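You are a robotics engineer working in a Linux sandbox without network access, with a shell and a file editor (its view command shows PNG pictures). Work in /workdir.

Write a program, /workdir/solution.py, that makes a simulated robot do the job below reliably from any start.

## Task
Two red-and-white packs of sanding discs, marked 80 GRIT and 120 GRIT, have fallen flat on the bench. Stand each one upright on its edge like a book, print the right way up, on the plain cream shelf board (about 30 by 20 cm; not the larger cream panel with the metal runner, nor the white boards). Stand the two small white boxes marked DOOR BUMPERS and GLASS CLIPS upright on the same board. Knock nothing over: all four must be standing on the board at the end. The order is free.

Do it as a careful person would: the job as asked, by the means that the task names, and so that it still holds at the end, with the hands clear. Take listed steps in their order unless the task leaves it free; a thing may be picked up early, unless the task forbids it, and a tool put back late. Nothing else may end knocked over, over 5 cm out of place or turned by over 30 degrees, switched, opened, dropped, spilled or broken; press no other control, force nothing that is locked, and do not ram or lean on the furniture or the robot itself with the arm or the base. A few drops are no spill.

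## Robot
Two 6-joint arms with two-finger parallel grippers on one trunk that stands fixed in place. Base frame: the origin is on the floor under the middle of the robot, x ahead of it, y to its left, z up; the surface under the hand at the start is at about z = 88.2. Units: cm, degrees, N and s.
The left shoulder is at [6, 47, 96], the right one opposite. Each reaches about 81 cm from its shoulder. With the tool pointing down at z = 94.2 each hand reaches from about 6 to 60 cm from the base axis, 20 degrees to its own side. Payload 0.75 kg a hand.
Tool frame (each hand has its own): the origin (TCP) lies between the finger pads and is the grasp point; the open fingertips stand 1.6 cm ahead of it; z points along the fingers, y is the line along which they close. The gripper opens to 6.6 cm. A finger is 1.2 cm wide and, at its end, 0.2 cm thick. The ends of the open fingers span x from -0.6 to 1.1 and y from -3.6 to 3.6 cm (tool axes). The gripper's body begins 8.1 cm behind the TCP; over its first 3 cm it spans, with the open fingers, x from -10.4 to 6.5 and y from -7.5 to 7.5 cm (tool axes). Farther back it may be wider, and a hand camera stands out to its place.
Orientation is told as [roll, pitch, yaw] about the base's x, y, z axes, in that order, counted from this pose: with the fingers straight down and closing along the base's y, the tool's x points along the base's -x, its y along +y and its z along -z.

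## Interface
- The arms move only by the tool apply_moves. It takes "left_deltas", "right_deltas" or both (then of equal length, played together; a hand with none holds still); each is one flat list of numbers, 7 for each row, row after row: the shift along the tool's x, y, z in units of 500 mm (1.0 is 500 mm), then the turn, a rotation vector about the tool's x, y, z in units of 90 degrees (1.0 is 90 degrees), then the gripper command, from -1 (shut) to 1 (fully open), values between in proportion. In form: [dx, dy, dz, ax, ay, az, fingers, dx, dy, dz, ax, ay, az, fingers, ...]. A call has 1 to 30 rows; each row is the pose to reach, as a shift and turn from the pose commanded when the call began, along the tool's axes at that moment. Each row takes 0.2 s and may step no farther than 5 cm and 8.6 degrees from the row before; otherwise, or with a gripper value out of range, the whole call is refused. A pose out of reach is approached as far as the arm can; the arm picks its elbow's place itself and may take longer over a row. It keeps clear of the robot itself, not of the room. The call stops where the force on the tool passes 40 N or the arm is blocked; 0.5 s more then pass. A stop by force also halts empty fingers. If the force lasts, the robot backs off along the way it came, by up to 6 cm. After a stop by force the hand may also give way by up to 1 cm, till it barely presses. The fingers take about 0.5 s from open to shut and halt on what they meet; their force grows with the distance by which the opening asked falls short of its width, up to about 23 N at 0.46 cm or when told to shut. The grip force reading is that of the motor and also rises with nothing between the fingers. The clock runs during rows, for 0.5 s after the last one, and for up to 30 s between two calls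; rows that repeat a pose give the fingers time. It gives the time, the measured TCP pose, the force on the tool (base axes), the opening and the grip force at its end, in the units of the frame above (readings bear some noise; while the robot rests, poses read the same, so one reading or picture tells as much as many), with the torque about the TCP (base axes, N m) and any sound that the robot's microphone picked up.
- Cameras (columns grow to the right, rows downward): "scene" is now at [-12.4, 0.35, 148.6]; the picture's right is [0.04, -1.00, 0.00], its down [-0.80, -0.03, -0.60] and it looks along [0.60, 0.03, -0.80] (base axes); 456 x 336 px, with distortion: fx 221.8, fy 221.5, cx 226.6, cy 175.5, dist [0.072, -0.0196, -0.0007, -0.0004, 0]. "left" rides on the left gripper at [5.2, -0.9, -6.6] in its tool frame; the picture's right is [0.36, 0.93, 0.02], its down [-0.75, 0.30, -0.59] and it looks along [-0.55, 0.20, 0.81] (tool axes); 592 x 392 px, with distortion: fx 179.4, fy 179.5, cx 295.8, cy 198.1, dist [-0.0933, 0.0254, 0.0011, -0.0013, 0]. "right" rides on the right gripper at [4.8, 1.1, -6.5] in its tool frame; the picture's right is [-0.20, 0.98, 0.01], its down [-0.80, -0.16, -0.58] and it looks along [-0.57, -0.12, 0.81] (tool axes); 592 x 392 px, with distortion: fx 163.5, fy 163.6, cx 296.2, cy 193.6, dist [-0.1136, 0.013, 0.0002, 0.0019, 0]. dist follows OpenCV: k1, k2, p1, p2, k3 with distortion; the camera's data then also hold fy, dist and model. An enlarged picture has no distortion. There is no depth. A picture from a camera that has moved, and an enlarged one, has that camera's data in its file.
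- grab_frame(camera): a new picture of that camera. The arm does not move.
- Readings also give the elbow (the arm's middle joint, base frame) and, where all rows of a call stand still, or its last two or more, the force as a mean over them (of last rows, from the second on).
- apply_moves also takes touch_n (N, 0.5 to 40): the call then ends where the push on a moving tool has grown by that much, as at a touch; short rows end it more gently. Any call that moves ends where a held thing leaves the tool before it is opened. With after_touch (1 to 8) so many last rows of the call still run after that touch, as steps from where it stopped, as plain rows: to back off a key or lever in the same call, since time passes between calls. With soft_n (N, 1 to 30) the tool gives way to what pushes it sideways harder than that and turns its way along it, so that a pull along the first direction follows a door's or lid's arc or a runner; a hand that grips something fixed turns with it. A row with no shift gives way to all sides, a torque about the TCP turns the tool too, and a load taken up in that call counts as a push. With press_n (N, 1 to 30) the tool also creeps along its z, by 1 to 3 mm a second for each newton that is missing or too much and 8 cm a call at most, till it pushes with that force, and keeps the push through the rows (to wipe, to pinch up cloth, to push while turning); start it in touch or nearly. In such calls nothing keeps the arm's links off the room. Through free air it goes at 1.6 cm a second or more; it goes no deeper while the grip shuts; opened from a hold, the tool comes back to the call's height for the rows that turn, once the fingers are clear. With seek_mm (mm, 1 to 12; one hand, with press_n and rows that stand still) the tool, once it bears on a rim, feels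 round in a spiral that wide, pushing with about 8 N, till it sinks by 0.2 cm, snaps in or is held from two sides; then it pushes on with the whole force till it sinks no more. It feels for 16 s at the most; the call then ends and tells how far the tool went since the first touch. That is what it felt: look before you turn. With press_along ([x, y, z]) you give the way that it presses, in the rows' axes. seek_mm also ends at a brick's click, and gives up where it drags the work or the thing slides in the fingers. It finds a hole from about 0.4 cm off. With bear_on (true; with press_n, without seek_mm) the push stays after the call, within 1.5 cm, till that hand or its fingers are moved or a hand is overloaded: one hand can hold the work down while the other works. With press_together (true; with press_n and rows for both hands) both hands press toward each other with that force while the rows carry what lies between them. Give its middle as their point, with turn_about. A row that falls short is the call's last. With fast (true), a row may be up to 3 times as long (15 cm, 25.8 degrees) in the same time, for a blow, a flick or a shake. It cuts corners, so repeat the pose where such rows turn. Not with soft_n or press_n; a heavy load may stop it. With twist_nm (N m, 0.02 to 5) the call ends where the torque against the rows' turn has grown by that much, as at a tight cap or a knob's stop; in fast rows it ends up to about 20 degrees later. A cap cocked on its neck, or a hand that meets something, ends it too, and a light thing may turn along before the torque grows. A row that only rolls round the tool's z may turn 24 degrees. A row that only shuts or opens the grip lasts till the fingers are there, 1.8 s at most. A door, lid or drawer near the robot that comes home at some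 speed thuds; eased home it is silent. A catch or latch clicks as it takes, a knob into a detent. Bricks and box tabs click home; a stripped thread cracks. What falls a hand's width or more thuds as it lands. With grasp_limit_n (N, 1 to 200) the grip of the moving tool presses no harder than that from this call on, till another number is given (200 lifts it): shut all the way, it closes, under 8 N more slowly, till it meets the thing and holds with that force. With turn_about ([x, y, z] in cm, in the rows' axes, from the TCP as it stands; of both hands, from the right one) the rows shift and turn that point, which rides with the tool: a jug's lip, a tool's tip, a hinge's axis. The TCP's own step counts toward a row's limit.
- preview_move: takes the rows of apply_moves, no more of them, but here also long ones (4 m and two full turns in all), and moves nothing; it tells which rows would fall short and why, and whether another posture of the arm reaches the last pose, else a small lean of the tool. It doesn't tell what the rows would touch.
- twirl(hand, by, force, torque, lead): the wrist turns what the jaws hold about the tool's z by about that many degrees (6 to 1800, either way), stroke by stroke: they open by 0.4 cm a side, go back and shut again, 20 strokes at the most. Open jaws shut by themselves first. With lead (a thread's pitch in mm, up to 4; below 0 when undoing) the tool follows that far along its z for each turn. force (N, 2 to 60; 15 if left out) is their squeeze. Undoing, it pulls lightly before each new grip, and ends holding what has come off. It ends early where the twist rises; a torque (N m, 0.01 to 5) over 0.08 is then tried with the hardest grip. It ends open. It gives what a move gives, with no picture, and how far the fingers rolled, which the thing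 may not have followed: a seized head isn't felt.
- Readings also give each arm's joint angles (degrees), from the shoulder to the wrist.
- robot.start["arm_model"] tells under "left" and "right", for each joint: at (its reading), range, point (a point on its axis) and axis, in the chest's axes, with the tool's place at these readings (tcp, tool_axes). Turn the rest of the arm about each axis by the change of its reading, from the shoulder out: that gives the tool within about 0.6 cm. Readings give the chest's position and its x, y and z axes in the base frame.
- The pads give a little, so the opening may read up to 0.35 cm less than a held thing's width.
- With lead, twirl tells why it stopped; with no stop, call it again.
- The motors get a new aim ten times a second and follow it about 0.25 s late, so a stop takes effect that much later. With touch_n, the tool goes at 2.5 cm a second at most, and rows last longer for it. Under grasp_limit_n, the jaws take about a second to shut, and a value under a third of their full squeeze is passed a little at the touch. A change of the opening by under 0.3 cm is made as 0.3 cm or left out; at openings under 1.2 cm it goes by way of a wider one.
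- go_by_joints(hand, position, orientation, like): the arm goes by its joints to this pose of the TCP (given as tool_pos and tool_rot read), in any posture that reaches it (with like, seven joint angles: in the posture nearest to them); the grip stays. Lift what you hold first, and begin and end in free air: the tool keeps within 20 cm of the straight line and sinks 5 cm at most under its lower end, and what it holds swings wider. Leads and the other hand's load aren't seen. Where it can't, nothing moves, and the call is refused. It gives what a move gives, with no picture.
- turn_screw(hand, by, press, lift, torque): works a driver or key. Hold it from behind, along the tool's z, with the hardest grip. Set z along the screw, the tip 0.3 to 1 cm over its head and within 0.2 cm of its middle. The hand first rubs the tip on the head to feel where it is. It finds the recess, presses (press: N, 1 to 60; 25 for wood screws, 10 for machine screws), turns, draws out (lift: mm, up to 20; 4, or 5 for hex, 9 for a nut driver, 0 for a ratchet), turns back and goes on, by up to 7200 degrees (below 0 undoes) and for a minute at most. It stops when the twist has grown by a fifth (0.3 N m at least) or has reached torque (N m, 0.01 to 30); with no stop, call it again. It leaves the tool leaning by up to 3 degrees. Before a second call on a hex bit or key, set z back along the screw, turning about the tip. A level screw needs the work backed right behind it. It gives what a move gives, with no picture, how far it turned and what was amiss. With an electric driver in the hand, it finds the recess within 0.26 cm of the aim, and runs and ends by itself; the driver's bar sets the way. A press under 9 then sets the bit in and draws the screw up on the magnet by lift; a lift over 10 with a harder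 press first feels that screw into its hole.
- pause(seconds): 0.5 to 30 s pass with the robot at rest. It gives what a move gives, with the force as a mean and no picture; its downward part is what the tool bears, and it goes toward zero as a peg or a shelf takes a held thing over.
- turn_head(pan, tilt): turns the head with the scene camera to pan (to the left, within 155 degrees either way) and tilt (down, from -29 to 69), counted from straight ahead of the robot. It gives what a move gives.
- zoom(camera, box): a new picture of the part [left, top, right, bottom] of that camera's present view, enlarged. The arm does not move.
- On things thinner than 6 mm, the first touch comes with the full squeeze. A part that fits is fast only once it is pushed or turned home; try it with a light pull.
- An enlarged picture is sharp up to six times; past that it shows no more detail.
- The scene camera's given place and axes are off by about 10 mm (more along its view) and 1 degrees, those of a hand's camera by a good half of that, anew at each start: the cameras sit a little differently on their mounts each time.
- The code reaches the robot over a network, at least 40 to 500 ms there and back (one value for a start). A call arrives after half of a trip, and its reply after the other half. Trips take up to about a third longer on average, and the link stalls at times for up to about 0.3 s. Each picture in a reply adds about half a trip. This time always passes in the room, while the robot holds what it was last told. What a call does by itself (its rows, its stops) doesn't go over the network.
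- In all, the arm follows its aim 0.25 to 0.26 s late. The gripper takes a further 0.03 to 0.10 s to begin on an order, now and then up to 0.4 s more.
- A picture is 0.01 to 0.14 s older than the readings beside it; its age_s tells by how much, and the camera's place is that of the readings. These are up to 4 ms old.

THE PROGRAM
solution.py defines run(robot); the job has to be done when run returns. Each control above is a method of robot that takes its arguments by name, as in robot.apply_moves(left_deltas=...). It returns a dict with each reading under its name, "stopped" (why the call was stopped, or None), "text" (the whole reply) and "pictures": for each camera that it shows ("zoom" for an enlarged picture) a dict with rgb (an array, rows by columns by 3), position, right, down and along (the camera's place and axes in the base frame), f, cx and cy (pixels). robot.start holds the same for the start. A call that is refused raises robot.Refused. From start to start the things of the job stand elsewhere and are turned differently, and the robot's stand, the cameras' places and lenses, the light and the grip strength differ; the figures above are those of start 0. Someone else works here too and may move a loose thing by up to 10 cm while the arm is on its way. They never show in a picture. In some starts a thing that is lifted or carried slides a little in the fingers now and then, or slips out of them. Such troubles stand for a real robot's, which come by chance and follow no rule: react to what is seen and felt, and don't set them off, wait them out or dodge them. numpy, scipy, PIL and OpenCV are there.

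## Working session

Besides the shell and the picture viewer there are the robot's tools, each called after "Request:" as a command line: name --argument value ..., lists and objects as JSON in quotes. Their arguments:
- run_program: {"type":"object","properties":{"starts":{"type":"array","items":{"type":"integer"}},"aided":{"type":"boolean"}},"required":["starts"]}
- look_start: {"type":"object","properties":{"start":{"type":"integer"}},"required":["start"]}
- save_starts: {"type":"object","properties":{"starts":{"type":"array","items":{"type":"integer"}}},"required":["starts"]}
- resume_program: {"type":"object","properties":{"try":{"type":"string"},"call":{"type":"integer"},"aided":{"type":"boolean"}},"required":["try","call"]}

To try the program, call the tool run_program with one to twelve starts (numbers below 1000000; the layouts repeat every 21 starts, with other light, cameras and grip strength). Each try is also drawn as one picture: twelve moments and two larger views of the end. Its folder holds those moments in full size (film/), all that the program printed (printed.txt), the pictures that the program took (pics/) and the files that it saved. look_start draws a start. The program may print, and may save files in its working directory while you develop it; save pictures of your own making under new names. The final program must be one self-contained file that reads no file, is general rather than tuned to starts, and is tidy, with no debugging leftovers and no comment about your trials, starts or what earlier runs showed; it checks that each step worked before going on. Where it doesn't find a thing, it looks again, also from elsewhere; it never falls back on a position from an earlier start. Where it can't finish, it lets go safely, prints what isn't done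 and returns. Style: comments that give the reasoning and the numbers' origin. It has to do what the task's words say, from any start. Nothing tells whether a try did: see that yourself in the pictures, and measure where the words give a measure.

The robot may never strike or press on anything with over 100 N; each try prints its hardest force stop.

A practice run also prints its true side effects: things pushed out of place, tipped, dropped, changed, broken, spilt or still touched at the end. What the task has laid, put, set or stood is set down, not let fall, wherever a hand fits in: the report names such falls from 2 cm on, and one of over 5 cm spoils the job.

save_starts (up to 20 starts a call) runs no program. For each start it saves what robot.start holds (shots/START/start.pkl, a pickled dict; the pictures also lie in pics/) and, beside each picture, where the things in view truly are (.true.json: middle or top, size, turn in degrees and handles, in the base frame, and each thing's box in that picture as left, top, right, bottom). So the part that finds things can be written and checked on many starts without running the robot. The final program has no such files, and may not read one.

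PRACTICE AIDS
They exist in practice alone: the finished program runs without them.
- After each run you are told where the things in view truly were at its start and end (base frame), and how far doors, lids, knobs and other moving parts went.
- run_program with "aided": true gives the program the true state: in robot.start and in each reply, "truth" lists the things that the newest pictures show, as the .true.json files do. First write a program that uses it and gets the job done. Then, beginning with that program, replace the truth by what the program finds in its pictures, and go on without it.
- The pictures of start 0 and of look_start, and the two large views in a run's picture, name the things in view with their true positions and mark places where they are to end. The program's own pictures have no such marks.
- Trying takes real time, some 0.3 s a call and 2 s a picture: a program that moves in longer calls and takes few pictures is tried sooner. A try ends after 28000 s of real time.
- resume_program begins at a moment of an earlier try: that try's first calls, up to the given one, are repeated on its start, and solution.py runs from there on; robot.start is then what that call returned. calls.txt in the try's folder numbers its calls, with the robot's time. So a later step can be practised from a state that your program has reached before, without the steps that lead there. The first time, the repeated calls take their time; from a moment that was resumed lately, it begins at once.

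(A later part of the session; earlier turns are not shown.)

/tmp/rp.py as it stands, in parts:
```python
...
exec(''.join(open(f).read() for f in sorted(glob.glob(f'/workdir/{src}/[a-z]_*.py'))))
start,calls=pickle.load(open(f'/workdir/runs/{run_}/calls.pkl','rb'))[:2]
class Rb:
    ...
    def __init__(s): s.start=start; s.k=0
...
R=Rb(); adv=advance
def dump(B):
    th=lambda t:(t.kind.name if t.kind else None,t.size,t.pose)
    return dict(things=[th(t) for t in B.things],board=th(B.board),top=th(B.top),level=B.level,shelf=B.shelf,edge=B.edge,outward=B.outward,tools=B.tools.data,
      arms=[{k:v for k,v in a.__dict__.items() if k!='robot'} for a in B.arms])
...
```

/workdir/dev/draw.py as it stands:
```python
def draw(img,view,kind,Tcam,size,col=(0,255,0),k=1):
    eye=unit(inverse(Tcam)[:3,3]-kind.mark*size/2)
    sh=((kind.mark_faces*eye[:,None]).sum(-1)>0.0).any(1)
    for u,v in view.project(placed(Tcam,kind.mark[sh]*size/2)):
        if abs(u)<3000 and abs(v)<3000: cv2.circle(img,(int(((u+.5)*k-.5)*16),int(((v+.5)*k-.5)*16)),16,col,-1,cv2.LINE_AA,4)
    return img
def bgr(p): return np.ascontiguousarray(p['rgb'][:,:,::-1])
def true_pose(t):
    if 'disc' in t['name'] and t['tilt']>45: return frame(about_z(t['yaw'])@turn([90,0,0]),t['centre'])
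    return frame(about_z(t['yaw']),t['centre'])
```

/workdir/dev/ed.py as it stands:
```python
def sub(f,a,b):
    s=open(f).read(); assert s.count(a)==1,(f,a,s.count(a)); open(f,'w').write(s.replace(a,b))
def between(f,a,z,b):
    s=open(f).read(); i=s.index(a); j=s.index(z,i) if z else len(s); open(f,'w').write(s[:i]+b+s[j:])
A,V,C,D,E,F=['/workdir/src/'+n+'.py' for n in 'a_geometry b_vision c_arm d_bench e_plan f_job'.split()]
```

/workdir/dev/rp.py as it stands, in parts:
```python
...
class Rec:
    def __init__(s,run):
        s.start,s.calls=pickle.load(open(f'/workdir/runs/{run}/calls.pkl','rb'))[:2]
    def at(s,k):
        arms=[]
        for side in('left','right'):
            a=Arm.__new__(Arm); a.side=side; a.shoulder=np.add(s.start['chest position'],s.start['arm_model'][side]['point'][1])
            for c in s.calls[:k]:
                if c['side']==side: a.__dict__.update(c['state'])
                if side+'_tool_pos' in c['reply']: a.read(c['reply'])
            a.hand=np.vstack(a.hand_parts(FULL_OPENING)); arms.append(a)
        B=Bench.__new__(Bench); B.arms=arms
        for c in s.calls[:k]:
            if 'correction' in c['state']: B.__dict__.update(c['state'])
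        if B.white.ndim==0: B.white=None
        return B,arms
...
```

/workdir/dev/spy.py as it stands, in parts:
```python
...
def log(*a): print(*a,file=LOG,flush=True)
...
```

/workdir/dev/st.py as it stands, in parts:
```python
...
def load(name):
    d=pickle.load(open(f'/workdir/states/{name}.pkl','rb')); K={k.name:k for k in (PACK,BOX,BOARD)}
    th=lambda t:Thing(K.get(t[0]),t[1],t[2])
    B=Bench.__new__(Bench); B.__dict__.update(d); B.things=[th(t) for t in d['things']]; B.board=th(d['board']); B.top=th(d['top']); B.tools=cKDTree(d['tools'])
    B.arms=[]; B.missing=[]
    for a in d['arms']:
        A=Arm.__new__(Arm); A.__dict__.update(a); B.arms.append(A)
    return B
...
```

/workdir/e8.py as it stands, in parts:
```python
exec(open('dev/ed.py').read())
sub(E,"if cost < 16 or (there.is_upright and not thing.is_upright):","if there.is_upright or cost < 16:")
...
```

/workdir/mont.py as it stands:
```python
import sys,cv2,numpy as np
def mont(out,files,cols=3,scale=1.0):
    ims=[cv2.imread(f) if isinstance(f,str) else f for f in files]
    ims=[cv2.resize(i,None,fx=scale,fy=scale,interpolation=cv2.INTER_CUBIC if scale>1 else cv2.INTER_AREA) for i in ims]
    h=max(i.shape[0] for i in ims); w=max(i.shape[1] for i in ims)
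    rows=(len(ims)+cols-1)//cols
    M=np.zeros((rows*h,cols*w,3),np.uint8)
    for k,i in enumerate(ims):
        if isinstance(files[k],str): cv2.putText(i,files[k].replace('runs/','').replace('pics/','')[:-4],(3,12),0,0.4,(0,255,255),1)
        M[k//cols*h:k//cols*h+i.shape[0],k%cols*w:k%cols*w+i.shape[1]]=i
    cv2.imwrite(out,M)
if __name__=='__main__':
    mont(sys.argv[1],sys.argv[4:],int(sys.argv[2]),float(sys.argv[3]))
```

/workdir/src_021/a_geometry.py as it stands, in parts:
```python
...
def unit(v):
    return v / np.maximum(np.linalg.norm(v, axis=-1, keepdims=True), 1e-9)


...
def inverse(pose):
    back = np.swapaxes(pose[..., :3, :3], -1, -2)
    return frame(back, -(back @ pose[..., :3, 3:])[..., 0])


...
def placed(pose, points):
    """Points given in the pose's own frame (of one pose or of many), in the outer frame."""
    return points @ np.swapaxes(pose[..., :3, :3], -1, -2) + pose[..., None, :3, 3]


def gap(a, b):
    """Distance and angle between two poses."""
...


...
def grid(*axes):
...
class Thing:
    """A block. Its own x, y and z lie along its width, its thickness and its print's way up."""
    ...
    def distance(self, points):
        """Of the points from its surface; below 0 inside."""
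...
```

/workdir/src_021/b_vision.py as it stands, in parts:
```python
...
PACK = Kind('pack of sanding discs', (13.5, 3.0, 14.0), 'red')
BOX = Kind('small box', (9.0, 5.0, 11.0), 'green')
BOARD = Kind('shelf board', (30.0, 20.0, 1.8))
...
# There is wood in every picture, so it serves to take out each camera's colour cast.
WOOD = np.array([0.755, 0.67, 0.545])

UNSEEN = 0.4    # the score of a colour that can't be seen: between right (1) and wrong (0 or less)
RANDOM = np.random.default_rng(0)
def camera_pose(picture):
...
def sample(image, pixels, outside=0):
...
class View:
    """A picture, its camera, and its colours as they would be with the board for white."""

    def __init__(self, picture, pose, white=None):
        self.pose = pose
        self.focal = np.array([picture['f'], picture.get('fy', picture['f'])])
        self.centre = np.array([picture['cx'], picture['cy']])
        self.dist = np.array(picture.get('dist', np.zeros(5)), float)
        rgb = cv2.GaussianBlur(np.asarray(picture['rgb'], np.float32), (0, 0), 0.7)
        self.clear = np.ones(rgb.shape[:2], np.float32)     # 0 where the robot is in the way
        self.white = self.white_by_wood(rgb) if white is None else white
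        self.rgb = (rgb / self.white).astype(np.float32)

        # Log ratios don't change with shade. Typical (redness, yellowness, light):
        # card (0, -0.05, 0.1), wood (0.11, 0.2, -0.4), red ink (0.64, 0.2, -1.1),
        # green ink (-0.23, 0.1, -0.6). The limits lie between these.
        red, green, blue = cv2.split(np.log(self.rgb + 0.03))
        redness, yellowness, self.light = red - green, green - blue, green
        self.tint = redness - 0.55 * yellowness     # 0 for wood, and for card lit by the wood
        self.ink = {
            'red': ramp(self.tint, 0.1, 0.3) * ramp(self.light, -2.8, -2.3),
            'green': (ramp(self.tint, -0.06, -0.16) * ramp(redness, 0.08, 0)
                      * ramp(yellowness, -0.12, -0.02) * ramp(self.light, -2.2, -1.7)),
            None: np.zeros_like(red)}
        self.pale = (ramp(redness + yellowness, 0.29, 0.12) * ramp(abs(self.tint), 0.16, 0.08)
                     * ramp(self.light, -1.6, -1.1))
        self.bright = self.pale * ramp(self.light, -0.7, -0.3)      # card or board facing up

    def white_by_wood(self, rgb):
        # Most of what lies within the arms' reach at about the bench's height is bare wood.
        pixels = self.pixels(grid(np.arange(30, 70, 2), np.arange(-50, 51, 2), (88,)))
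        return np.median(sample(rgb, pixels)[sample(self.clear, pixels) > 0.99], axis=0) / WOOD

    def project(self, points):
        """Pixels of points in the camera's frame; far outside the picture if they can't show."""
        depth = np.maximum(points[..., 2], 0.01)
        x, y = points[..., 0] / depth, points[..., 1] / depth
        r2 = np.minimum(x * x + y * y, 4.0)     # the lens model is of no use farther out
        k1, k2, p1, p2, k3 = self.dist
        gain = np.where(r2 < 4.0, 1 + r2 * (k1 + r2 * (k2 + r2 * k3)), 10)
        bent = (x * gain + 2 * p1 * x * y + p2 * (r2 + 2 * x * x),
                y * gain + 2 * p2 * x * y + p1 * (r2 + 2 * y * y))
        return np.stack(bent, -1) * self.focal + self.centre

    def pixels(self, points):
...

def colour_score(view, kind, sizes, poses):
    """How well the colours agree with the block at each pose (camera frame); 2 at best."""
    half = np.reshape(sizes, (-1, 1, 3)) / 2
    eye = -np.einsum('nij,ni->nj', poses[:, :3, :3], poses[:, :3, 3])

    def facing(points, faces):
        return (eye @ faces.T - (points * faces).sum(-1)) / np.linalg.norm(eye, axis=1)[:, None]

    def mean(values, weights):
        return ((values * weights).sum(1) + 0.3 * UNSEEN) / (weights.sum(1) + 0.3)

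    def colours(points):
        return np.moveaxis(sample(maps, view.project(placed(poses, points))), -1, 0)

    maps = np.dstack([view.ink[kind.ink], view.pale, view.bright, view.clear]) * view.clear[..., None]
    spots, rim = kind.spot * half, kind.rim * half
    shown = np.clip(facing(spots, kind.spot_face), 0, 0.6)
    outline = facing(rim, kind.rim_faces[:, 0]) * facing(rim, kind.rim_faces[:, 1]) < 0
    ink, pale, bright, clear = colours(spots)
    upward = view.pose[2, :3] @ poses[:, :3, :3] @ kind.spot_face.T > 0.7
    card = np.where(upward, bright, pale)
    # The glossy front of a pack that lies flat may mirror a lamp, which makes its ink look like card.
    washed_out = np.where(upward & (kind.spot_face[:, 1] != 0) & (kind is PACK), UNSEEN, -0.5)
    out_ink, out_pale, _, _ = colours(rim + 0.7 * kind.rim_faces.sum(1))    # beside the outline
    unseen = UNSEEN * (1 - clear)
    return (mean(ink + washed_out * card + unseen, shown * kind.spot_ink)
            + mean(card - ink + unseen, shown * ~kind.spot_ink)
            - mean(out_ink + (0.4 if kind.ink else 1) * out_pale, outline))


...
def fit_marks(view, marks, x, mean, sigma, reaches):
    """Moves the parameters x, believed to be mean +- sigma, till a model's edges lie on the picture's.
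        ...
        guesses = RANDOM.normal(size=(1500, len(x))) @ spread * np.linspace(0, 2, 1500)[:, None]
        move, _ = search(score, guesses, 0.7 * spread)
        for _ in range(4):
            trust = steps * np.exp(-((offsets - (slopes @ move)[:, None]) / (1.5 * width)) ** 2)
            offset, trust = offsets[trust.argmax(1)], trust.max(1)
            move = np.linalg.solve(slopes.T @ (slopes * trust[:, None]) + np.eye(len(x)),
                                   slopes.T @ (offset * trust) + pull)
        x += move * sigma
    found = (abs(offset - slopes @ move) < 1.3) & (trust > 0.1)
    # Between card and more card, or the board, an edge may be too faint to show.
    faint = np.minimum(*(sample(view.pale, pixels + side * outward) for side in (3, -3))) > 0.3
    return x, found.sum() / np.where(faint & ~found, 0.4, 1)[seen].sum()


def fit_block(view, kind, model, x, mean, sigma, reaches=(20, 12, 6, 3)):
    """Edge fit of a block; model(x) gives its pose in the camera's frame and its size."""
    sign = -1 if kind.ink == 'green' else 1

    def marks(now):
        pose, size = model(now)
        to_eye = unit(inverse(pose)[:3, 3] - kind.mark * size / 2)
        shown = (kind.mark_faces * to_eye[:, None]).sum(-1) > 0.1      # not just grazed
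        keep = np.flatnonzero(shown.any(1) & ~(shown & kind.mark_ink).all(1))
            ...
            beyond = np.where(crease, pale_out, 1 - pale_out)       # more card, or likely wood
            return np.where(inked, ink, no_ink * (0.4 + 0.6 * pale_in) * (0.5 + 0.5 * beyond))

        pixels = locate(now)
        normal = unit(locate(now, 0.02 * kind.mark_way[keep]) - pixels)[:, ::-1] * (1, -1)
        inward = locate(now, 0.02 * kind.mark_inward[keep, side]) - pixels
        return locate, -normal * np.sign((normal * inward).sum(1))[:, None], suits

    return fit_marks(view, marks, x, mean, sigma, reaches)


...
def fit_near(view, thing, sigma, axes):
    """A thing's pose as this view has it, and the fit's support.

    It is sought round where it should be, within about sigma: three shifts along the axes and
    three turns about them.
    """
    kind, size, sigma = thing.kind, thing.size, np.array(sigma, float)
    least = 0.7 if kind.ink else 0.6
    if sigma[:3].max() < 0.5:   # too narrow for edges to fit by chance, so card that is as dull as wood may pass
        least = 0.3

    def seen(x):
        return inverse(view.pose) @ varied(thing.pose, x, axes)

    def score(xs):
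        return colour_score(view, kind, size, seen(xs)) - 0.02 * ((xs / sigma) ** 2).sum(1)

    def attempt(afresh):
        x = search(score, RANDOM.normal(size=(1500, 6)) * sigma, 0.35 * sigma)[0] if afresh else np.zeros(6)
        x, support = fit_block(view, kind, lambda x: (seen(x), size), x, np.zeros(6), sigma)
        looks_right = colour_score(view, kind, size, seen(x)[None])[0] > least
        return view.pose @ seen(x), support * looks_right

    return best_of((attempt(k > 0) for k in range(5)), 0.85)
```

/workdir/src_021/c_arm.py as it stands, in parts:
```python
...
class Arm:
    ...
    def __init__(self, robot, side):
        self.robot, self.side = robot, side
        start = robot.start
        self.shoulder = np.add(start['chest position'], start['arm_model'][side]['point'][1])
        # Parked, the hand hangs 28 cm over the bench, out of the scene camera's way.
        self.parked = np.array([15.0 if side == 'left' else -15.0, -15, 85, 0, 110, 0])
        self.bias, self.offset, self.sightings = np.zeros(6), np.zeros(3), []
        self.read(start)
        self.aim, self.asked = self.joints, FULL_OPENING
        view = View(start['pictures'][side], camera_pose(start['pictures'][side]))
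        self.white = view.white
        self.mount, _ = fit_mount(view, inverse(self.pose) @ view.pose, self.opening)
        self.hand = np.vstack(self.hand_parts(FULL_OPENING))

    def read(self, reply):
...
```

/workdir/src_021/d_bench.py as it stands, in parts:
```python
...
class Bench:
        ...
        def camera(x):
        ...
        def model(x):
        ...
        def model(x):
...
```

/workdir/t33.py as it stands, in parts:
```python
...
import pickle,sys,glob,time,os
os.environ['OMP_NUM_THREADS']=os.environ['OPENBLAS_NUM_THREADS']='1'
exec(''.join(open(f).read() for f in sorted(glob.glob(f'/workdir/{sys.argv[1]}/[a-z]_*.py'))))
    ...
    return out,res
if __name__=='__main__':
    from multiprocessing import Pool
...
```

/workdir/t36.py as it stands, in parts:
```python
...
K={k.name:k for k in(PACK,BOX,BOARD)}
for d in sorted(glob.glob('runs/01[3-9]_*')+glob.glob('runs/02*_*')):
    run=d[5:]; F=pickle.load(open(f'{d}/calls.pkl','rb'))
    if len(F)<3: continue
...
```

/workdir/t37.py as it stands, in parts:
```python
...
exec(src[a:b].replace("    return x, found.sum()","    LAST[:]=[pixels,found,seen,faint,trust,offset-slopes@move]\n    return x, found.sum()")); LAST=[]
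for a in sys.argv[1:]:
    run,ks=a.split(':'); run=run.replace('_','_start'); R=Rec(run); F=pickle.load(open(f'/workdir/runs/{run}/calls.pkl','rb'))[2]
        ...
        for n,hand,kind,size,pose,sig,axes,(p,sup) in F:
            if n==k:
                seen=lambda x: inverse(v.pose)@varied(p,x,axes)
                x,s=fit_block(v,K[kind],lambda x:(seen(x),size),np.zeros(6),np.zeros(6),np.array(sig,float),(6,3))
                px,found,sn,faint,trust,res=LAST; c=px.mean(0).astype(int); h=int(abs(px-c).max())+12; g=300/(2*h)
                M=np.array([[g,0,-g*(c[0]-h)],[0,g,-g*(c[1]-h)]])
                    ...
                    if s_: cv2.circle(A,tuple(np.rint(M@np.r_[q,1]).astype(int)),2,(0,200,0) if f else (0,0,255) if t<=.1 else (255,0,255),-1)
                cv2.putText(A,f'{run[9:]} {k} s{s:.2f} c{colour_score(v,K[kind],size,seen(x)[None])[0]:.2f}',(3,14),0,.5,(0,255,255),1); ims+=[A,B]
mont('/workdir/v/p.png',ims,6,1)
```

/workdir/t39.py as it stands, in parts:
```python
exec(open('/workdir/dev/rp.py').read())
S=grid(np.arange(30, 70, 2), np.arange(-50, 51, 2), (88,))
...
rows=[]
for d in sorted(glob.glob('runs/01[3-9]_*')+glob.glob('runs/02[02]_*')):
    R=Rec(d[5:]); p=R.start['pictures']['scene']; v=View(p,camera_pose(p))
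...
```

```bash
cd /workdir && python3 - <<'E'
exec(open('dev/ed.py').read())
sub(V,"""WOOD = np.array([0.755, 0.67, 0.545])
""","""WOOD = np.array([0.755, 0.67, 0.545])
WITHIN_REACH = grid(np.arange(30, 70, 2), np.arange(-50, 51, 2), (88,))     # at about the bench's height
""")
sub(V,"def __init__(self, picture, pose, white=None):","def __init__(self, picture, pose, white=None, wood=WITHIN_REACH):")
sub(V,"self.white_by_wood(rgb) if white is None","self.white_by_wood(rgb, wood) if white is None")
between(V,"    def white_by_wood","    def project",'''    def white_by_wood(self, rgb, spots):
        """Leaving out the dark ones, which show the robot or the floor, most of these spots show bare wood."""
        colours = sample(rgb, self.pixels(spots))
        return np.median(colours[colours[:, 1] >= np.percentile(colours[:, 1], 90) / 2], axis=0) / WOOD

''')
sub(V,'''def colour_score(view''','''def bare_wood(picture):
    """The third of the spots within reach that look most like wood in a picture of the scene camera."""
    view = View(picture, camera_pose(picture))
    unlike = abs(sample(view.rgb, view.pixels(WITHIN_REACH)) / WOOD - 1).max(1)
    return WITHIN_REACH[unlike <= np.quantile(unlike, 1 / 3)]


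def colour_score(view''')
sub(C,"""        view = View(start['pictures'][side], camera_pose(start['pictures'][side]))
""","""        pictures = start['pictures']        # the fingers and the board fill much of what a hand sees of the bench
        view = View(pictures[side], camera_pose(pictures[side]), wood=bare_wood(pictures['scene']))
""")
sub(V,"""        red, green, blue = cv2.split(np.log(self.rgb + 0.03))
""","""        # All channels are cut off where the first one saturates, or overexposed card would look tinted.
        red, green, blue = cv2.split(np.log(np.minimum(self.rgb, np.float32(CEIL / self.white.max())) + 0.03))
""")
sub(V,"UNSEEN = 0.4","CEIL = 250\nUNSEEN = 0.4")
sub('/workdir/dev/rp.py',"            a.hand=np.vstack","            P=s.start['pictures']; a.white=View(P[side],camera_pose(P[side]),wood=bare_wood(P['scene'])).white\n            a.hand=np.vstack")
E
cat > t40.py <<'E'
# all recorded hand fits again with the present source:  t40.py tag [name=value ...]
import os
os.environ['OMP_NUM_THREADS']=os.environ['OPENBLAS_NUM_THREADS']='1'
exec(open('/workdir/dev/rp.py').read()); cv2.setNumThreads(1)
for a in sys.argv[2:]: exec(a)
K={k.name:k for k in(PACK,BOX,BOARD)}
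def one(d):
    F=pickle.load(open(f'{d}/calls.pkl','rb')); out=[]
    if len(F)<3: return out
    F=F[2]; R=Rec(d[5:])
    for i,(n,hand,kind,size,pose,sig,axes,(p,sup)) in enumerate(F):
        if hand and (sup<.85 or i%3==0):
            v,im=R.view(n); q,s=fit_near(v,Thing(K[kind],size,pose),sig,axes)
            out.append((d[5:].replace('start',''),n,kind[:4],sig[0],sup,s,*gap(p,q),colour_score(v,K[kind],size,(inverse(v.pose)@q)[None])[0],q))
    return out
if __name__=='__main__':
    from multiprocessing import Pool
    A=sum(Pool(2).map(one,[d for d in sorted(glob.glob('runs/01[3-9]_*')+glob.glob('runs/02*_*')) if os.path.exists(d+'/calls.pkl')],1),[])
    pickle.dump(A,open(f'v/{sys.argv[1]}.pkl','wb'))
    for k in('pack','smal'):
        for s in(1.5,.3,1.3):
            B=np.array([a[4:9] for a in A if a[2]==k and a[3]==s]); o,n=B[:,0]>.7,B[:,1]>.7
            print(k,s,len(B),'old ok',o.sum(),'new ok',n.sum(),'lost',(o&~n).sum(),'mean',B[o&n,:2].mean(0),'moved',(B[o&n,2]>.6).sum(),'colour',np.percentile(B[n,4],[2,10,50]))
E
time python3 t40.py new
```

```text
pack 1.5 262 old ok 262 new ok 262 lost 0 mean [0.95 0.95] moved 4 colour [1.29 1.41 1.66]
pack 0.3 55 old ok 42 new ok 42 lost 0 mean [0.85 0.86] moved 1 colour [1.17 1.32 1.65]
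pack 1.3 143 old ok 130 new ok 135 lost 0 mean [0.8  0.81] moved 5 colour [0.83 1.04 1.26]
smal 1.5 174 old ok 157 new ok 170 lost 2 mean [0.93 0.94] moved 0 colour [1.1  1.33 1.69]
smal 0.3 25 old ok 15 new ok 24 lost 0 mean [0.81 0.81] moved 0 colour [0.76 0.84 1.14]
smal 1.3 132 old ok 90 new ok 102 lost 2 mean [0.78 0.79] moved 8 colour [0.79 0.9  1.25]
real	1m27.214s
user	2m45.544s
sys	0m3.044s
```

```bash
cd /workdir && python3 t40.py noceil CEIL=9999 && python3 t40.py c235 CEIL=235 && python3 - <<'E'
import pickle,numpy as np
A=pickle.load(open('v/new.pkl','rb'))
for a in A:
    if a[5]<=.7 and not (a[2]=='pack' and a[3]==.3) or (a[4]>.7 and a[6]>.6): print(a[0],a[1],a[2],a[3],np.round(a[4:9],2))
E
```

```text
pack 1.5 262 old ok 262 new ok 262 lost 0 mean [0.95 0.95] moved 2 colour [1.29 1.42 1.65]
pack 0.3 55 old ok 42 new ok 42 lost 0 mean [0.85 0.86] moved 1 colour [1.17 1.43 1.65]
pack 1.3 143 old ok 130 new ok 135 lost 0 mean [0.8  0.81] moved 3 colour [0.88 0.99 1.24]
smal 1.5 174 old ok 157 new ok 168 lost 1 mean [0.93 0.94] moved 0 colour [0.99 1.23 1.67]
smal 0.3 25 old ok 15 new ok 22 lost 0 mean [0.81 0.81] moved 0 colour [0.75 0.84 1.09]
smal 1.3 132 old ok 90 new ok 99 lost 3 mean [0.78 0.79] moved 5 colour [0.78 0.89 1.23]
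pack 1.5 262 old ok 262 new ok 262 lost 0 mean [0.95 0.95] moved 2 colour [1.29 1.42 1.66]
pack 0.3 55 old ok 42 new ok 42 lost 0 mean [0.85 0.86] moved 0 colour [1.07 1.32 1.65]
pack 1.3 143 old ok 130 new ok 134 lost 1 mean [0.8  0.81] moved 6 colour [0.89 1.03 1.26]
smal 1.5 174 old ok 157 new ok 171 lost 1 mean [0.93 0.94] moved 1 colour [1.09 1.31 1.68]
smal 0.3 25 old ok 15 new ok 23 lost 0 mean [0.81 0.82] moved 0 colour [0.75 0.84 1.14]
smal 1.3 132 old ok 90 new ok 97 lost 6 mean [0.78 0.79] moved 6 colour [0.78 0.93 1.26]
013_50 89 smal 1.3 [0.69 0.7  0.01 0.16 1.4 ]
013_51 89 smal 1.3 [0.65 0.68 0.26 2.74 1.47]
013_53 32 smal 1.5 [0.94 0.   2.92 3.92 0.3 ]
013_57 69 smal 1.3 [ 0.64  0.33  0.39 32.13  1.  ]
013_57 74 smal 1.3 [ 0.    0.36  0.82 23.98  0.97]
014_42 73 smal 1.3 [0.6  0.62 0.03 0.27 0.73]
014_42 144 smal 1.3 [0.72 0.75 1.3  0.71 0.96]
014_42 176 smal 1.3 [0.   0.   0.   0.   0.82]
014_42 238 smal 1.3 [0.72 0.98 1.86 0.83 0.96]
014_48 68 smal 1.3 [0.7  0.68 0.31 3.21 1.3 ]
014_49 14 smal 1.5 [0.67 0.5  0.77 2.64 0.9 ]
014_49 24 smal 1.5 [0.57 0.31 0.72 3.63 0.77]
014_49 34 smal 1.5 [0.73 0.65 0.62 1.93 0.81]
014_49 37 smal 0.3 [0.41 0.36 0.01 0.11 0.91]
014_49 66 smal 1.3 [0.   0.   0.   0.   0.92]
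014_49 201 pack 1.3 [0.  0.  0.  0.  0.9]
014_54 67 smal 1.3 [0.73 0.69 0.01 0.14 1.42]
015_43 28 smal 1.3 [0.7  0.74 1.75 2.69 1.04]
015_49 186 pack 1.3 [0.69 0.69 0.55 1.32 0.84]
015_49 191 pack 1.3 [0.84 0.79 0.81 0.78 0.85]
015_60 67 smal 1.3 [0.59 0.6  0.54 2.55 0.95]
015_60 72 smal 1.3 [0.68 0.69 0.85 0.84 1.05]
015_60 153 pack 1.5 [0.86 0.89 1.01 1.92 1.37]
015_61 28 smal 1.3 [0.66 0.66 0.01 0.09 1.63]
015_61 33 smal 1.3 [0.59 0.63 0.2  2.05 1.67]
016_74 83 smal 1.3 [0.68 0.7  0.02 0.24 1.3 ]
016_78 28 smal 1.3 [0.62 0.56 0.02 0.2  0.74]
016_78 33 smal 1.3 [0.75 0.71 1.16 0.4  0.91]
016_78 88 smal 1.3 [0.66 0.66 0.   0.03 1.32]
016_78 349 pack 0.3 [0.83 0.86 1.17 0.89 1.24]
016_83 27 smal 1.3 [0.64 0.65 1.12 1.5  1.33]
016_83 32 smal 1.3 [0.68 0.65 0.34 1.41 1.58]
017_50 55 smal 1.3 [0.71 0.72 0.79 1.66 1.17]
017_50 196 pack 1.3 [0.   0.   0.   0.   0.85]
017_50 201 pack 1.3 [0.   0.   0.   0.   0.85]
017_55 153 pack 1.5 [0.92 0.96 0.78 4.57 1.63]
017_55 172 pack 1.3 [0.78 0.79 1.33 0.97 1.22]
017_61 34 smal 1.3 [0.24 0.35 0.28 1.9  0.81]
018_103 33 smal 1.3 [0.37 0.38 0.6  6.78 0.88]
018_86 87 smal 1.3 [0.56 0.57 0.01 0.08 1.49]
018_89 84 smal 1.3 [0.69 0.7  0.02 0.21 1.59]
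018_89 94 smal 1.3 [0.67 0.69 0.17 3.03 1.73]
018_89 154 pack 1.3 [0.65 0.64 0.79 1.52 0.86]
018_89 160 pack 1.3 [0.65 0.64 0.24 0.57 0.89]
018_92 203 pack 1.3 [0.83 0.83 0.74 1.72 1.25]
018_97 25 smal 1.3 [0.74 0.94 1.76 0.62 0.97]
018_97 55 smal 1.3 [0.71 0.65 1.79 6.64 1.16]
018_97 60 smal 1.3 [0.63 0.64 0.07 0.54 1.06]
019_105 174 pack 1.5 [0.85 0.92 0.82 1.16 1.65]
019_109 29 smal 1.3 [0.63 0.68 0.   0.03 1.24]
019_109 34 smal 1.3 [0.65 0.66 0.   0.02 1.4 ]
019_115 27 smal 1.3 [0.79 0.8  1.2  0.24 1.12]
019_122 68 smal 1.3 [0.82 0.71 1.   4.65 1.18]
019_122 141 pack 1.3 [0.64 0.62 0.06 0.51 1.45]
020_123 296 pack 1.5 [0.85 0.98 0.93 6.04 1.91]
020_5004 33 smal 1.3 [0.   0.   0.01 0.1  0.64]
020_6005 27 smal 1.3 [0.64 0.66 0.54 1.88 1.65]
020_6005 32 smal 1.3 [0.69 0.68 0.58 3.39 1.56]
022_2102 138 pack 1.3 [0.   0.   0.   0.   0.99]
022_2103 148 pack 1.3 [0.79 0.84 0.64 0.45 1.04]
022_2103 153 pack 1.3 [0.75 0.81 1.33 2.74 1.1 ]
```

```bash
cd /workdir && python3 t37.py 013_53:32 014_49:14,24,37,66 013_57:69 014_42:176,144,238 017_61:34 018_103:33 020_5004:33
```

```text
(no output)
```

View /workdir/v/p.png

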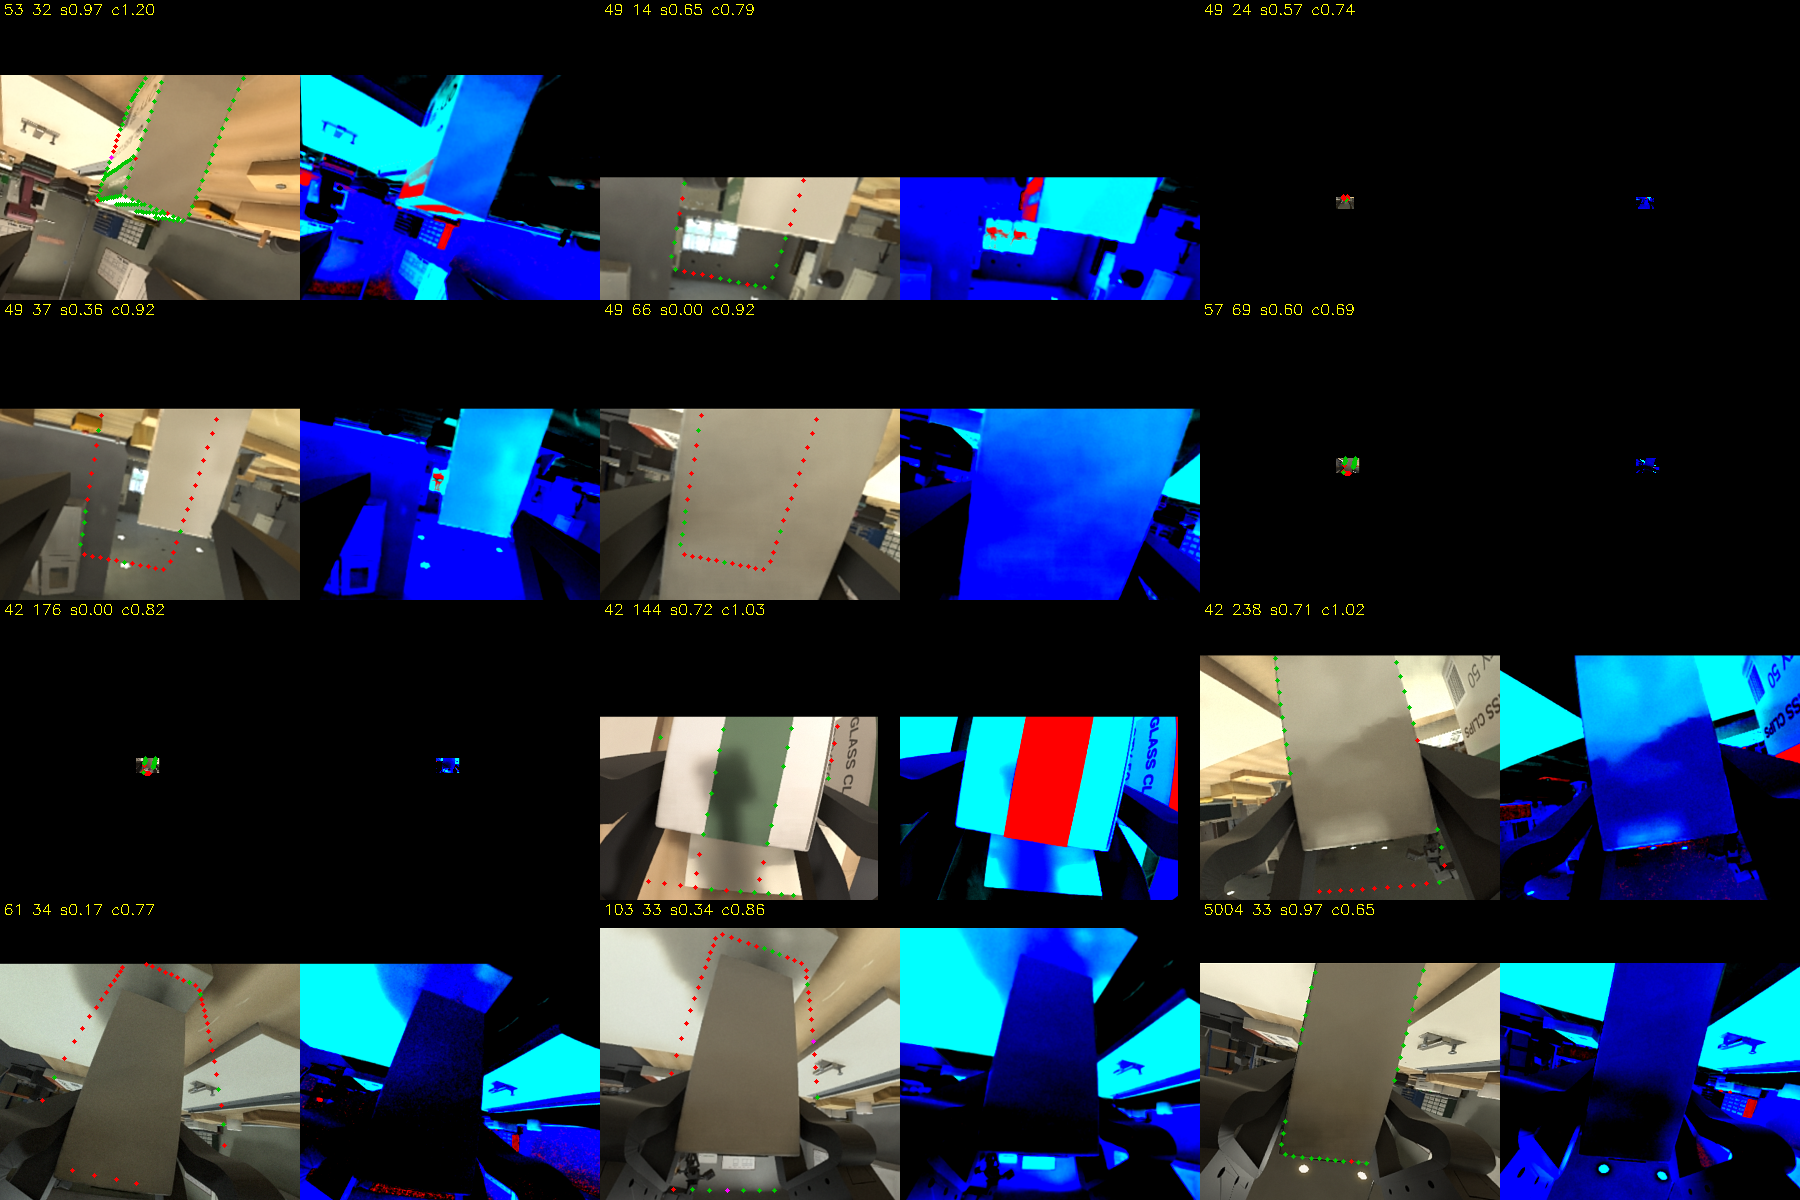

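```bash
cd /workdir && sed -e 's/^for a in sys.argv\[1:\]:/NEW={(a[0],a[1]):a[-1] for a in pickle.load(open("v\/new.pkl","rb"))}\nfor a in sys.argv[1:]:/' -e 's/            if n==k:/            if n==k:\n                p=NEW.get((run.replace("start",""),k),p)/' -e 's/c=px.mean(0).astype(int); h=int(abs(px-c).max())+12/c=np.array([296,196]); h=200/' -e 's/ims+=\[A,B\]/ims+=[A]/' t37.py > t41.py && python3 t41.py 013_50:89 013_51:89 013_57:69,74 014_42:73,176 014_48:68 014_54:67 015_49:186 015_60:67 015_61:33 016_78:28,88 016_83:27 017_50:196 018_86:87 018_89:84,154 018_97:55 019_109:34 019_122:141 020_6005:27 022_2102:138,306
```

```text
(no output)
```

View /workdir/v/p.png

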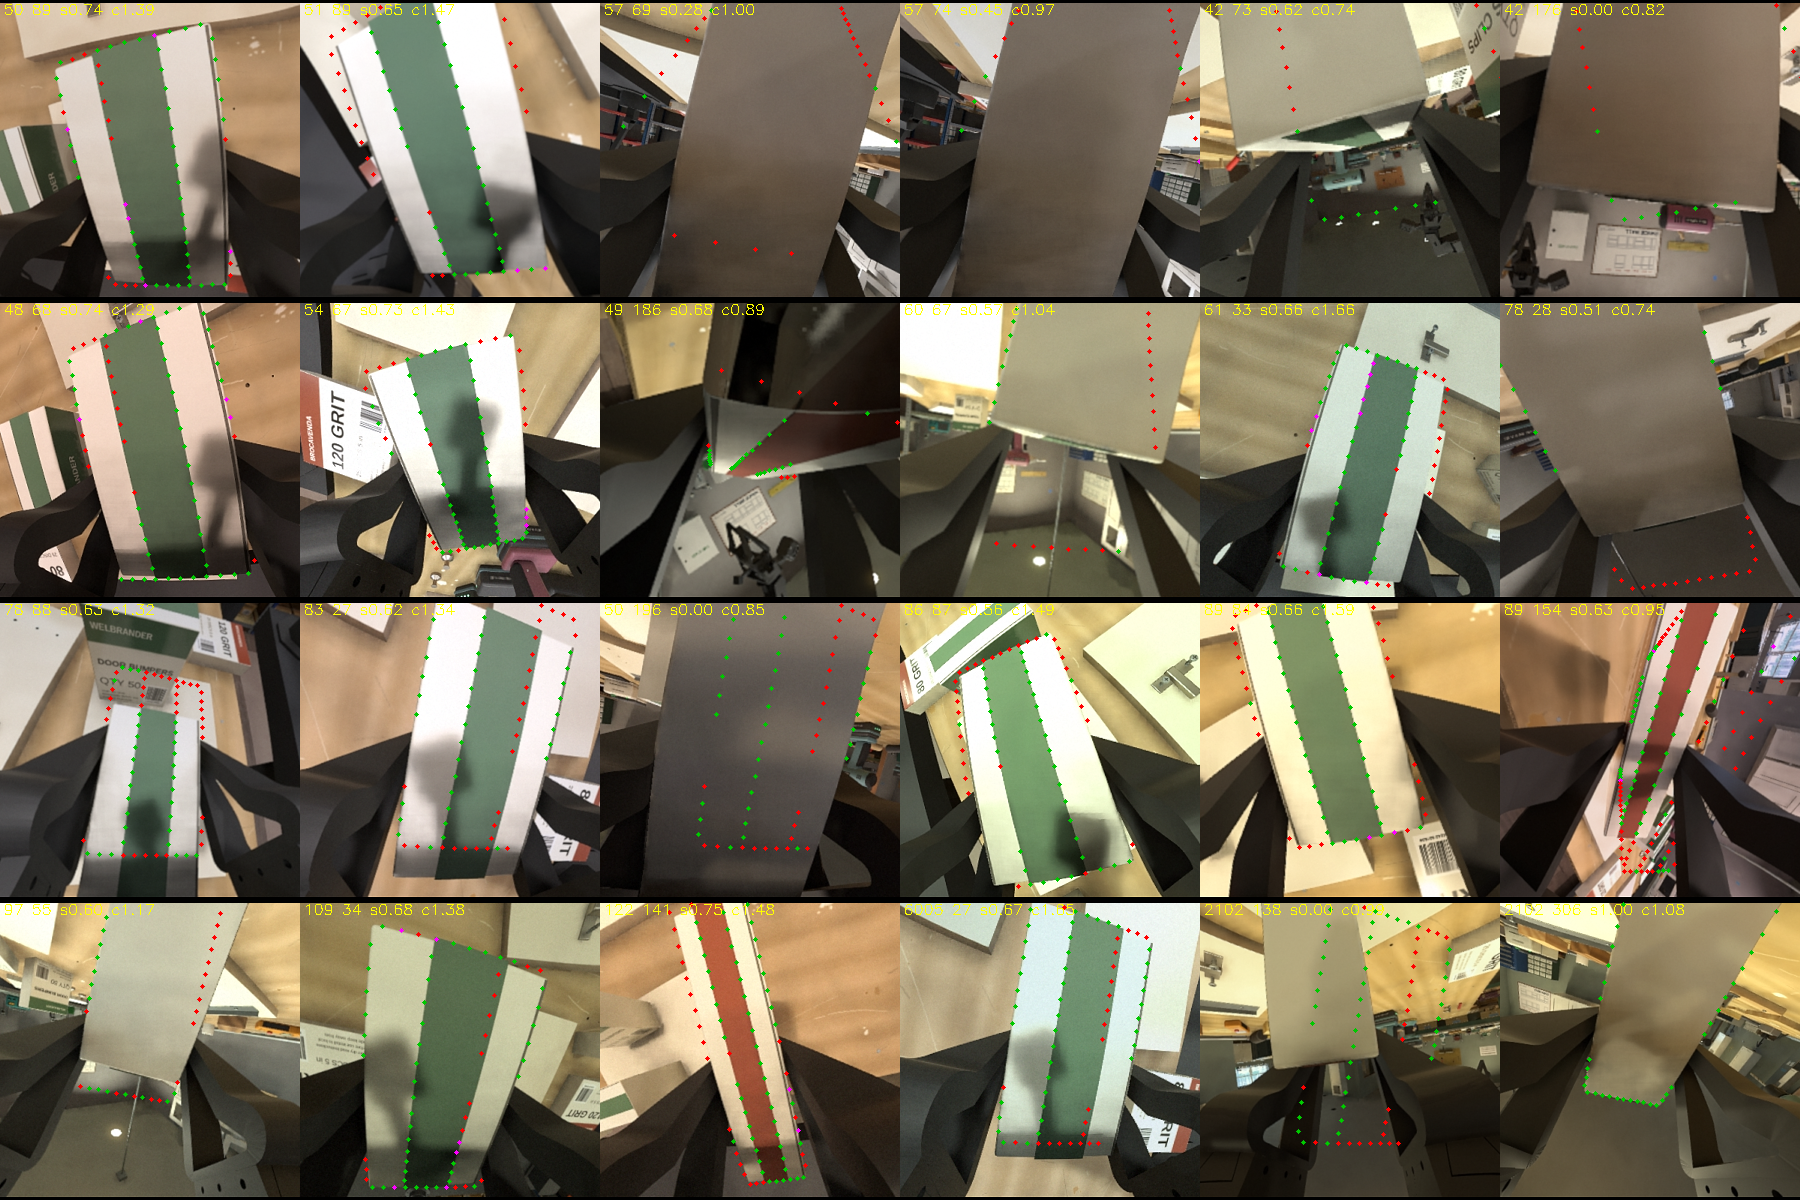

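```bash
cd /workdir && python3 - <<'E'
exec(open('dev/ed.py').read())
sub(V,"found = (abs(offset - slopes @ move) < 1.3) & (trust > 0.1)","found = (abs(offset - slopes @ move) < 0.43 * reach) & (trust > 0.1)")
sub(V,'''def fit_block(view, kind, model, x, mean, sigma, reaches=(20, 12, 6, 3)):''','''def fit_block(view, kind, model, x, mean, sigma):''')
sub(V,'''    return fit_marks(view, marks, x, mean, sigma, reaches)
''','''    # Nearer than 8 cm, the half millimetre by which a size may be off comes to more than a pixel.
    pose, size = model(mean)
    coarse = NEAR / np.clip(Thing(kind, size, pose).distance(np.zeros((1, 3)))[0], LEAST, NEAR)
    return fit_marks(view, marks, x, mean, sigma, coarse * np.array([20, 12, 6, 3]))
''')
sub(V,"CEIL = 250\n","CEIL = 250\nNEAR, LEAST = 8, 3\n")
sub(V,'''    least = 0.7 if kind.ink else 0.6
    if sigma[:3].max() < 0.5:   # too narrow for edges to fit by chance, so card that is as dull as wood may pass
        least = 0.3
''','')
sub(V,'''        looks_right = colour_score(view, kind, size, seen(x)[None])[0] > least
        return view.pose @ seen(x), support * looks_right
''','''        # Card in the shade may look as dull as wood. It passes where the edges can't fit by chance.
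        least = 0.3 if support > 0.85 or sigma[:3].max() < 0.5 else 0.7 if kind.ink else 0.6
        return view.pose @ seen(x), support * (colour_score(view, kind, size, seen(x)[None])[0] > least)
''')
E
python3 t40.py n6 NEAR=6; python3 t40.py n8l2 LEAST=2; python3 t40.py new && python3 - <<'E'
import pickle,numpy as np
A=pickle.load(open('v/new.pkl','rb'))
for a in A:
    if a[5]<=.7 and not (a[2]=='pack' and a[3]==.3) or (a[6]>.9): print(a[0],a[1],a[2],a[3],np.round(a[4:9],2))
E
```

```text
pack 1.5 262 old ok 262 new ok 262 lost 0 mean [0.95 0.95] moved 4 colour [1.3  1.41 1.66]
pack 0.3 55 old ok 42 new ok 42 lost 0 mean [0.85 0.86] moved 1 colour [1.17 1.32 1.65]
pack 1.3 143 old ok 130 new ok 135 lost 1 mean [0.8  0.84] moved 13 colour [0.87 1.01 1.26]
smal 1.5 174 old ok 157 new ok 170 lost 2 mean [0.93 0.94] moved 1 colour [1.11 1.31 1.69]
smal 0.3 25 old ok 15 new ok 23 lost 0 mean [0.81 0.81] moved 0 colour [0.75 0.84 1.14]
smal 1.3 132 old ok 90 new ok 117 lost 1 mean [0.78 0.84] moved 7 colour [0.68 0.9  1.27]
pack 1.5 262 old ok 262 new ok 262 lost 0 mean [0.95 0.95] moved 3 colour [1.3  1.41 1.66]
pack 0.3 55 old ok 42 new ok 42 lost 0 mean [0.85 0.87] moved 2 colour [1.17 1.42 1.65]
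pack 1.3 143 old ok 130 new ok 138 lost 0 mean [0.8  0.88] moved 14 colour [0.85 1.03 1.24]
smal 1.5 174 old ok 157 new ok 171 lost 1 mean [0.93 0.94] moved 1 colour [1.05 1.24 1.68]
smal 0.3 25 old ok 15 new ok 23 lost 0 mean [0.81 0.82] moved 0 colour [0.75 0.84 1.14]
smal 1.3 132 old ok 90 new ok 119 lost 1 mean [0.78 0.87] moved 9 colour [0.7  0.9  1.28]
pack 1.5 262 old ok 262 new ok 262 lost 0 mean [0.95 0.95] moved 1 colour [1.3  1.41 1.66]
pack 0.3 55 old ok 42 new ok 42 lost 0 mean [0.85 0.87] moved 2 colour [1.17 1.42 1.65]
pack 1.3 143 old ok 130 new ok 137 lost 0 mean [0.8  0.88] moved 15 colour [0.81 1.03 1.26]
smal 1.5 174 old ok 157 new ok 171 lost 1 mean [0.93 0.94] moved 1 colour [1.05 1.24 1.68]
smal 0.3 25 old ok 15 new ok 24 lost 0 mean [0.81 0.81] moved 0 colour [0.76 0.84 1.14]
smal 1.3 132 old ok 90 new ok 121 lost 0 mean [0.78 0.86] moved 10 colour [0.65 0.9  1.26]
013_57 69 smal 1.3 [0.64 0.   0.06 0.78 0.69]
013_57 74 smal 1.3 [0.   0.   0.   0.   0.79]
014_42 68 smal 1.3 [0.   0.86 1.65 0.99 0.81]
014_42 73 smal 1.3 [0.6  0.58 0.03 0.51 0.72]
014_42 144 smal 1.3 [0.72 0.73 1.62 1.86 1.14]
014_42 176 smal 1.3 [0.   0.   0.   0.   0.82]
014_42 238 smal 1.3 [0.72 1.   1.77 0.74 0.97]
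014_49 14 smal 1.5 [0.67 0.5  0.63 3.68 0.73]
014_49 24 smal 1.5 [0.57 0.57 2.34 4.48 0.77]
014_49 34 smal 1.5 [0.73 0.44 2.93 1.85 0.82]
014_49 37 smal 0.3 [0.41 0.41 0.01 0.1  0.91]
014_49 66 smal 1.3 [0.   0.   0.   0.   0.92]
014_49 201 pack 1.3 [0.   0.   0.45 2.37 0.98]
014_49 452 pack 1.3 [0.8  0.83 1.25 1.   1.15]
014_49 532 pack 1.3 [0.86 0.85 1.29 0.57 1.1 ]
014_54 185 pack 1.3 [0.8  0.87 0.9  2.89 1.32]
015_43 28 smal 1.3 [0.7  0.77 1.76 5.3  1.13]
015_49 191 pack 1.3 [0.84 0.86 1.4  0.41 0.82]
015_60 67 smal 1.3 [0.59 0.65 0.83 2.09 1.03]
015_60 72 smal 1.3 [0.68 0.62 1.07 1.08 1.01]
016_70 128 pack 1.3 [0.81 0.83 0.9  0.62 1.38]
016_78 28 smal 1.3 [0.62 0.58 0.25 0.53 0.72]
016_78 33 smal 1.3 [0.75 0.93 1.75 0.17 0.91]
016_78 88 smal 1.3 [0.66 0.65 0.27 3.27 1.21]
016_78 326 pack 1.3 [0.67 0.83 1.44 1.24 0.78]
016_78 349 pack 0.3 [0.83 0.91 1.11 0.69 1.47]
017_50 196 pack 1.3 [0.   0.   0.   0.   0.85]
017_50 201 pack 1.3 [0.   0.   0.   0.   0.85]
017_61 34 smal 1.3 [0.24 0.86 2.12 5.02 0.41]
017_61 243 pack 1.3 [0.71 0.93 1.02 1.   1.29]
018_103 33 smal 1.3 [0.37 0.96 1.55 2.71 0.57]
018_86 87 smal 1.3 [0.56 0.67 0.04 0.58 1.49]
018_89 154 pack 1.3 [0.65 0.63 0.29 0.98 0.95]
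018_89 160 pack 1.3 [0.65 0.63 0.16 0.65 0.94]
018_95 18 smal 0.3 [0.52 0.9  1.17 0.91 1.24]
018_97 25 smal 1.3 [0.74 0.9  1.76 0.59 0.98]
018_97 55 smal 1.3 [0.71 0.76 1.29 4.83 1.03]
018_97 60 smal 1.3 [0.63 0.67 0.11 1.09 1.06]
019_115 27 smal 1.3 [0.79 0.84 1.52 0.44 1.06]
019_115 32 smal 1.3 [0.3  0.71 2.54 6.11 0.78]
020_123 296 pack 1.5 [0.85 0.98 0.94 6.04 1.91]
020_4003 190 pack 1.3 [0.75 0.85 1.01 2.93 1.24]
020_5004 28 smal 1.3 [0.64 0.97 1.45 0.19 0.85]
022_2102 138 pack 1.3 [0.   0.   0.   0.   0.99]
022_2102 306 smal 1.3 [0.21 0.97 2.53 5.16 1.08]
022_2103 153 pack 1.3 [0.75 0.85 1.21 3.21 1.05]
```

```bash
cd /workdir && cat > t41.py <<'E'
# old (red) and new (green) fits of held things
exec(open('/workdir/dev/rp.py').read())
K={k.name:k for k in(PACK,BOX,BOARD)}; ims=[]
A=pickle.load(open('v/new.pkl','rb'))
for a in [a for a in A if eval(sys.argv[1])][:24]:
    run=a[0].replace('_','_start'); R=Rec(run); F=pickle.load(open(f'/workdir/runs/{run}/calls.pkl','rb'))[2]; v,im=R.view(a[1])
    for i,(n,hand,kind,size,pose,sig,axes,(p,sup)) in enumerate(F):
        if n==a[1]:
            k=K[kind]
            for P,col in((p,(0,0,255)),(a[-1],(0,255,0))):
                eye=unit(placed(inverse(P),v.pose[None,:3,3])[0]-k.mark*size/2); sh=((k.mark_faces*eye[:,None]).sum(-1)>.1).any(1)
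                for q in v.pixels(placed(P,k.mark[sh]*size/2)):
                    if abs(q).max()<2000: cv2.circle(im,tuple(np.rint(q).astype(int)),3,col,-1)
            sc=F[i+1][-1]
            cv2.putText(im,f'{a[0]} {n} {sup:.2f}>{a[5]:.2f} dz {(p-pose)[2,3]:.1f}>{(a[-1]-pose)[2,3]:.1f} sc {(sc[0]-pose)[2,3]:.1f}({sc[1]:.1f})',(3,20),0,.65,(255,0,0),2); ims.append(im)
mont('/workdir/v/p.png',ims,5,.65)
E
python3 t41.py "a[5]>.7 and a[6]>.9"
```

```text
(no output)
```

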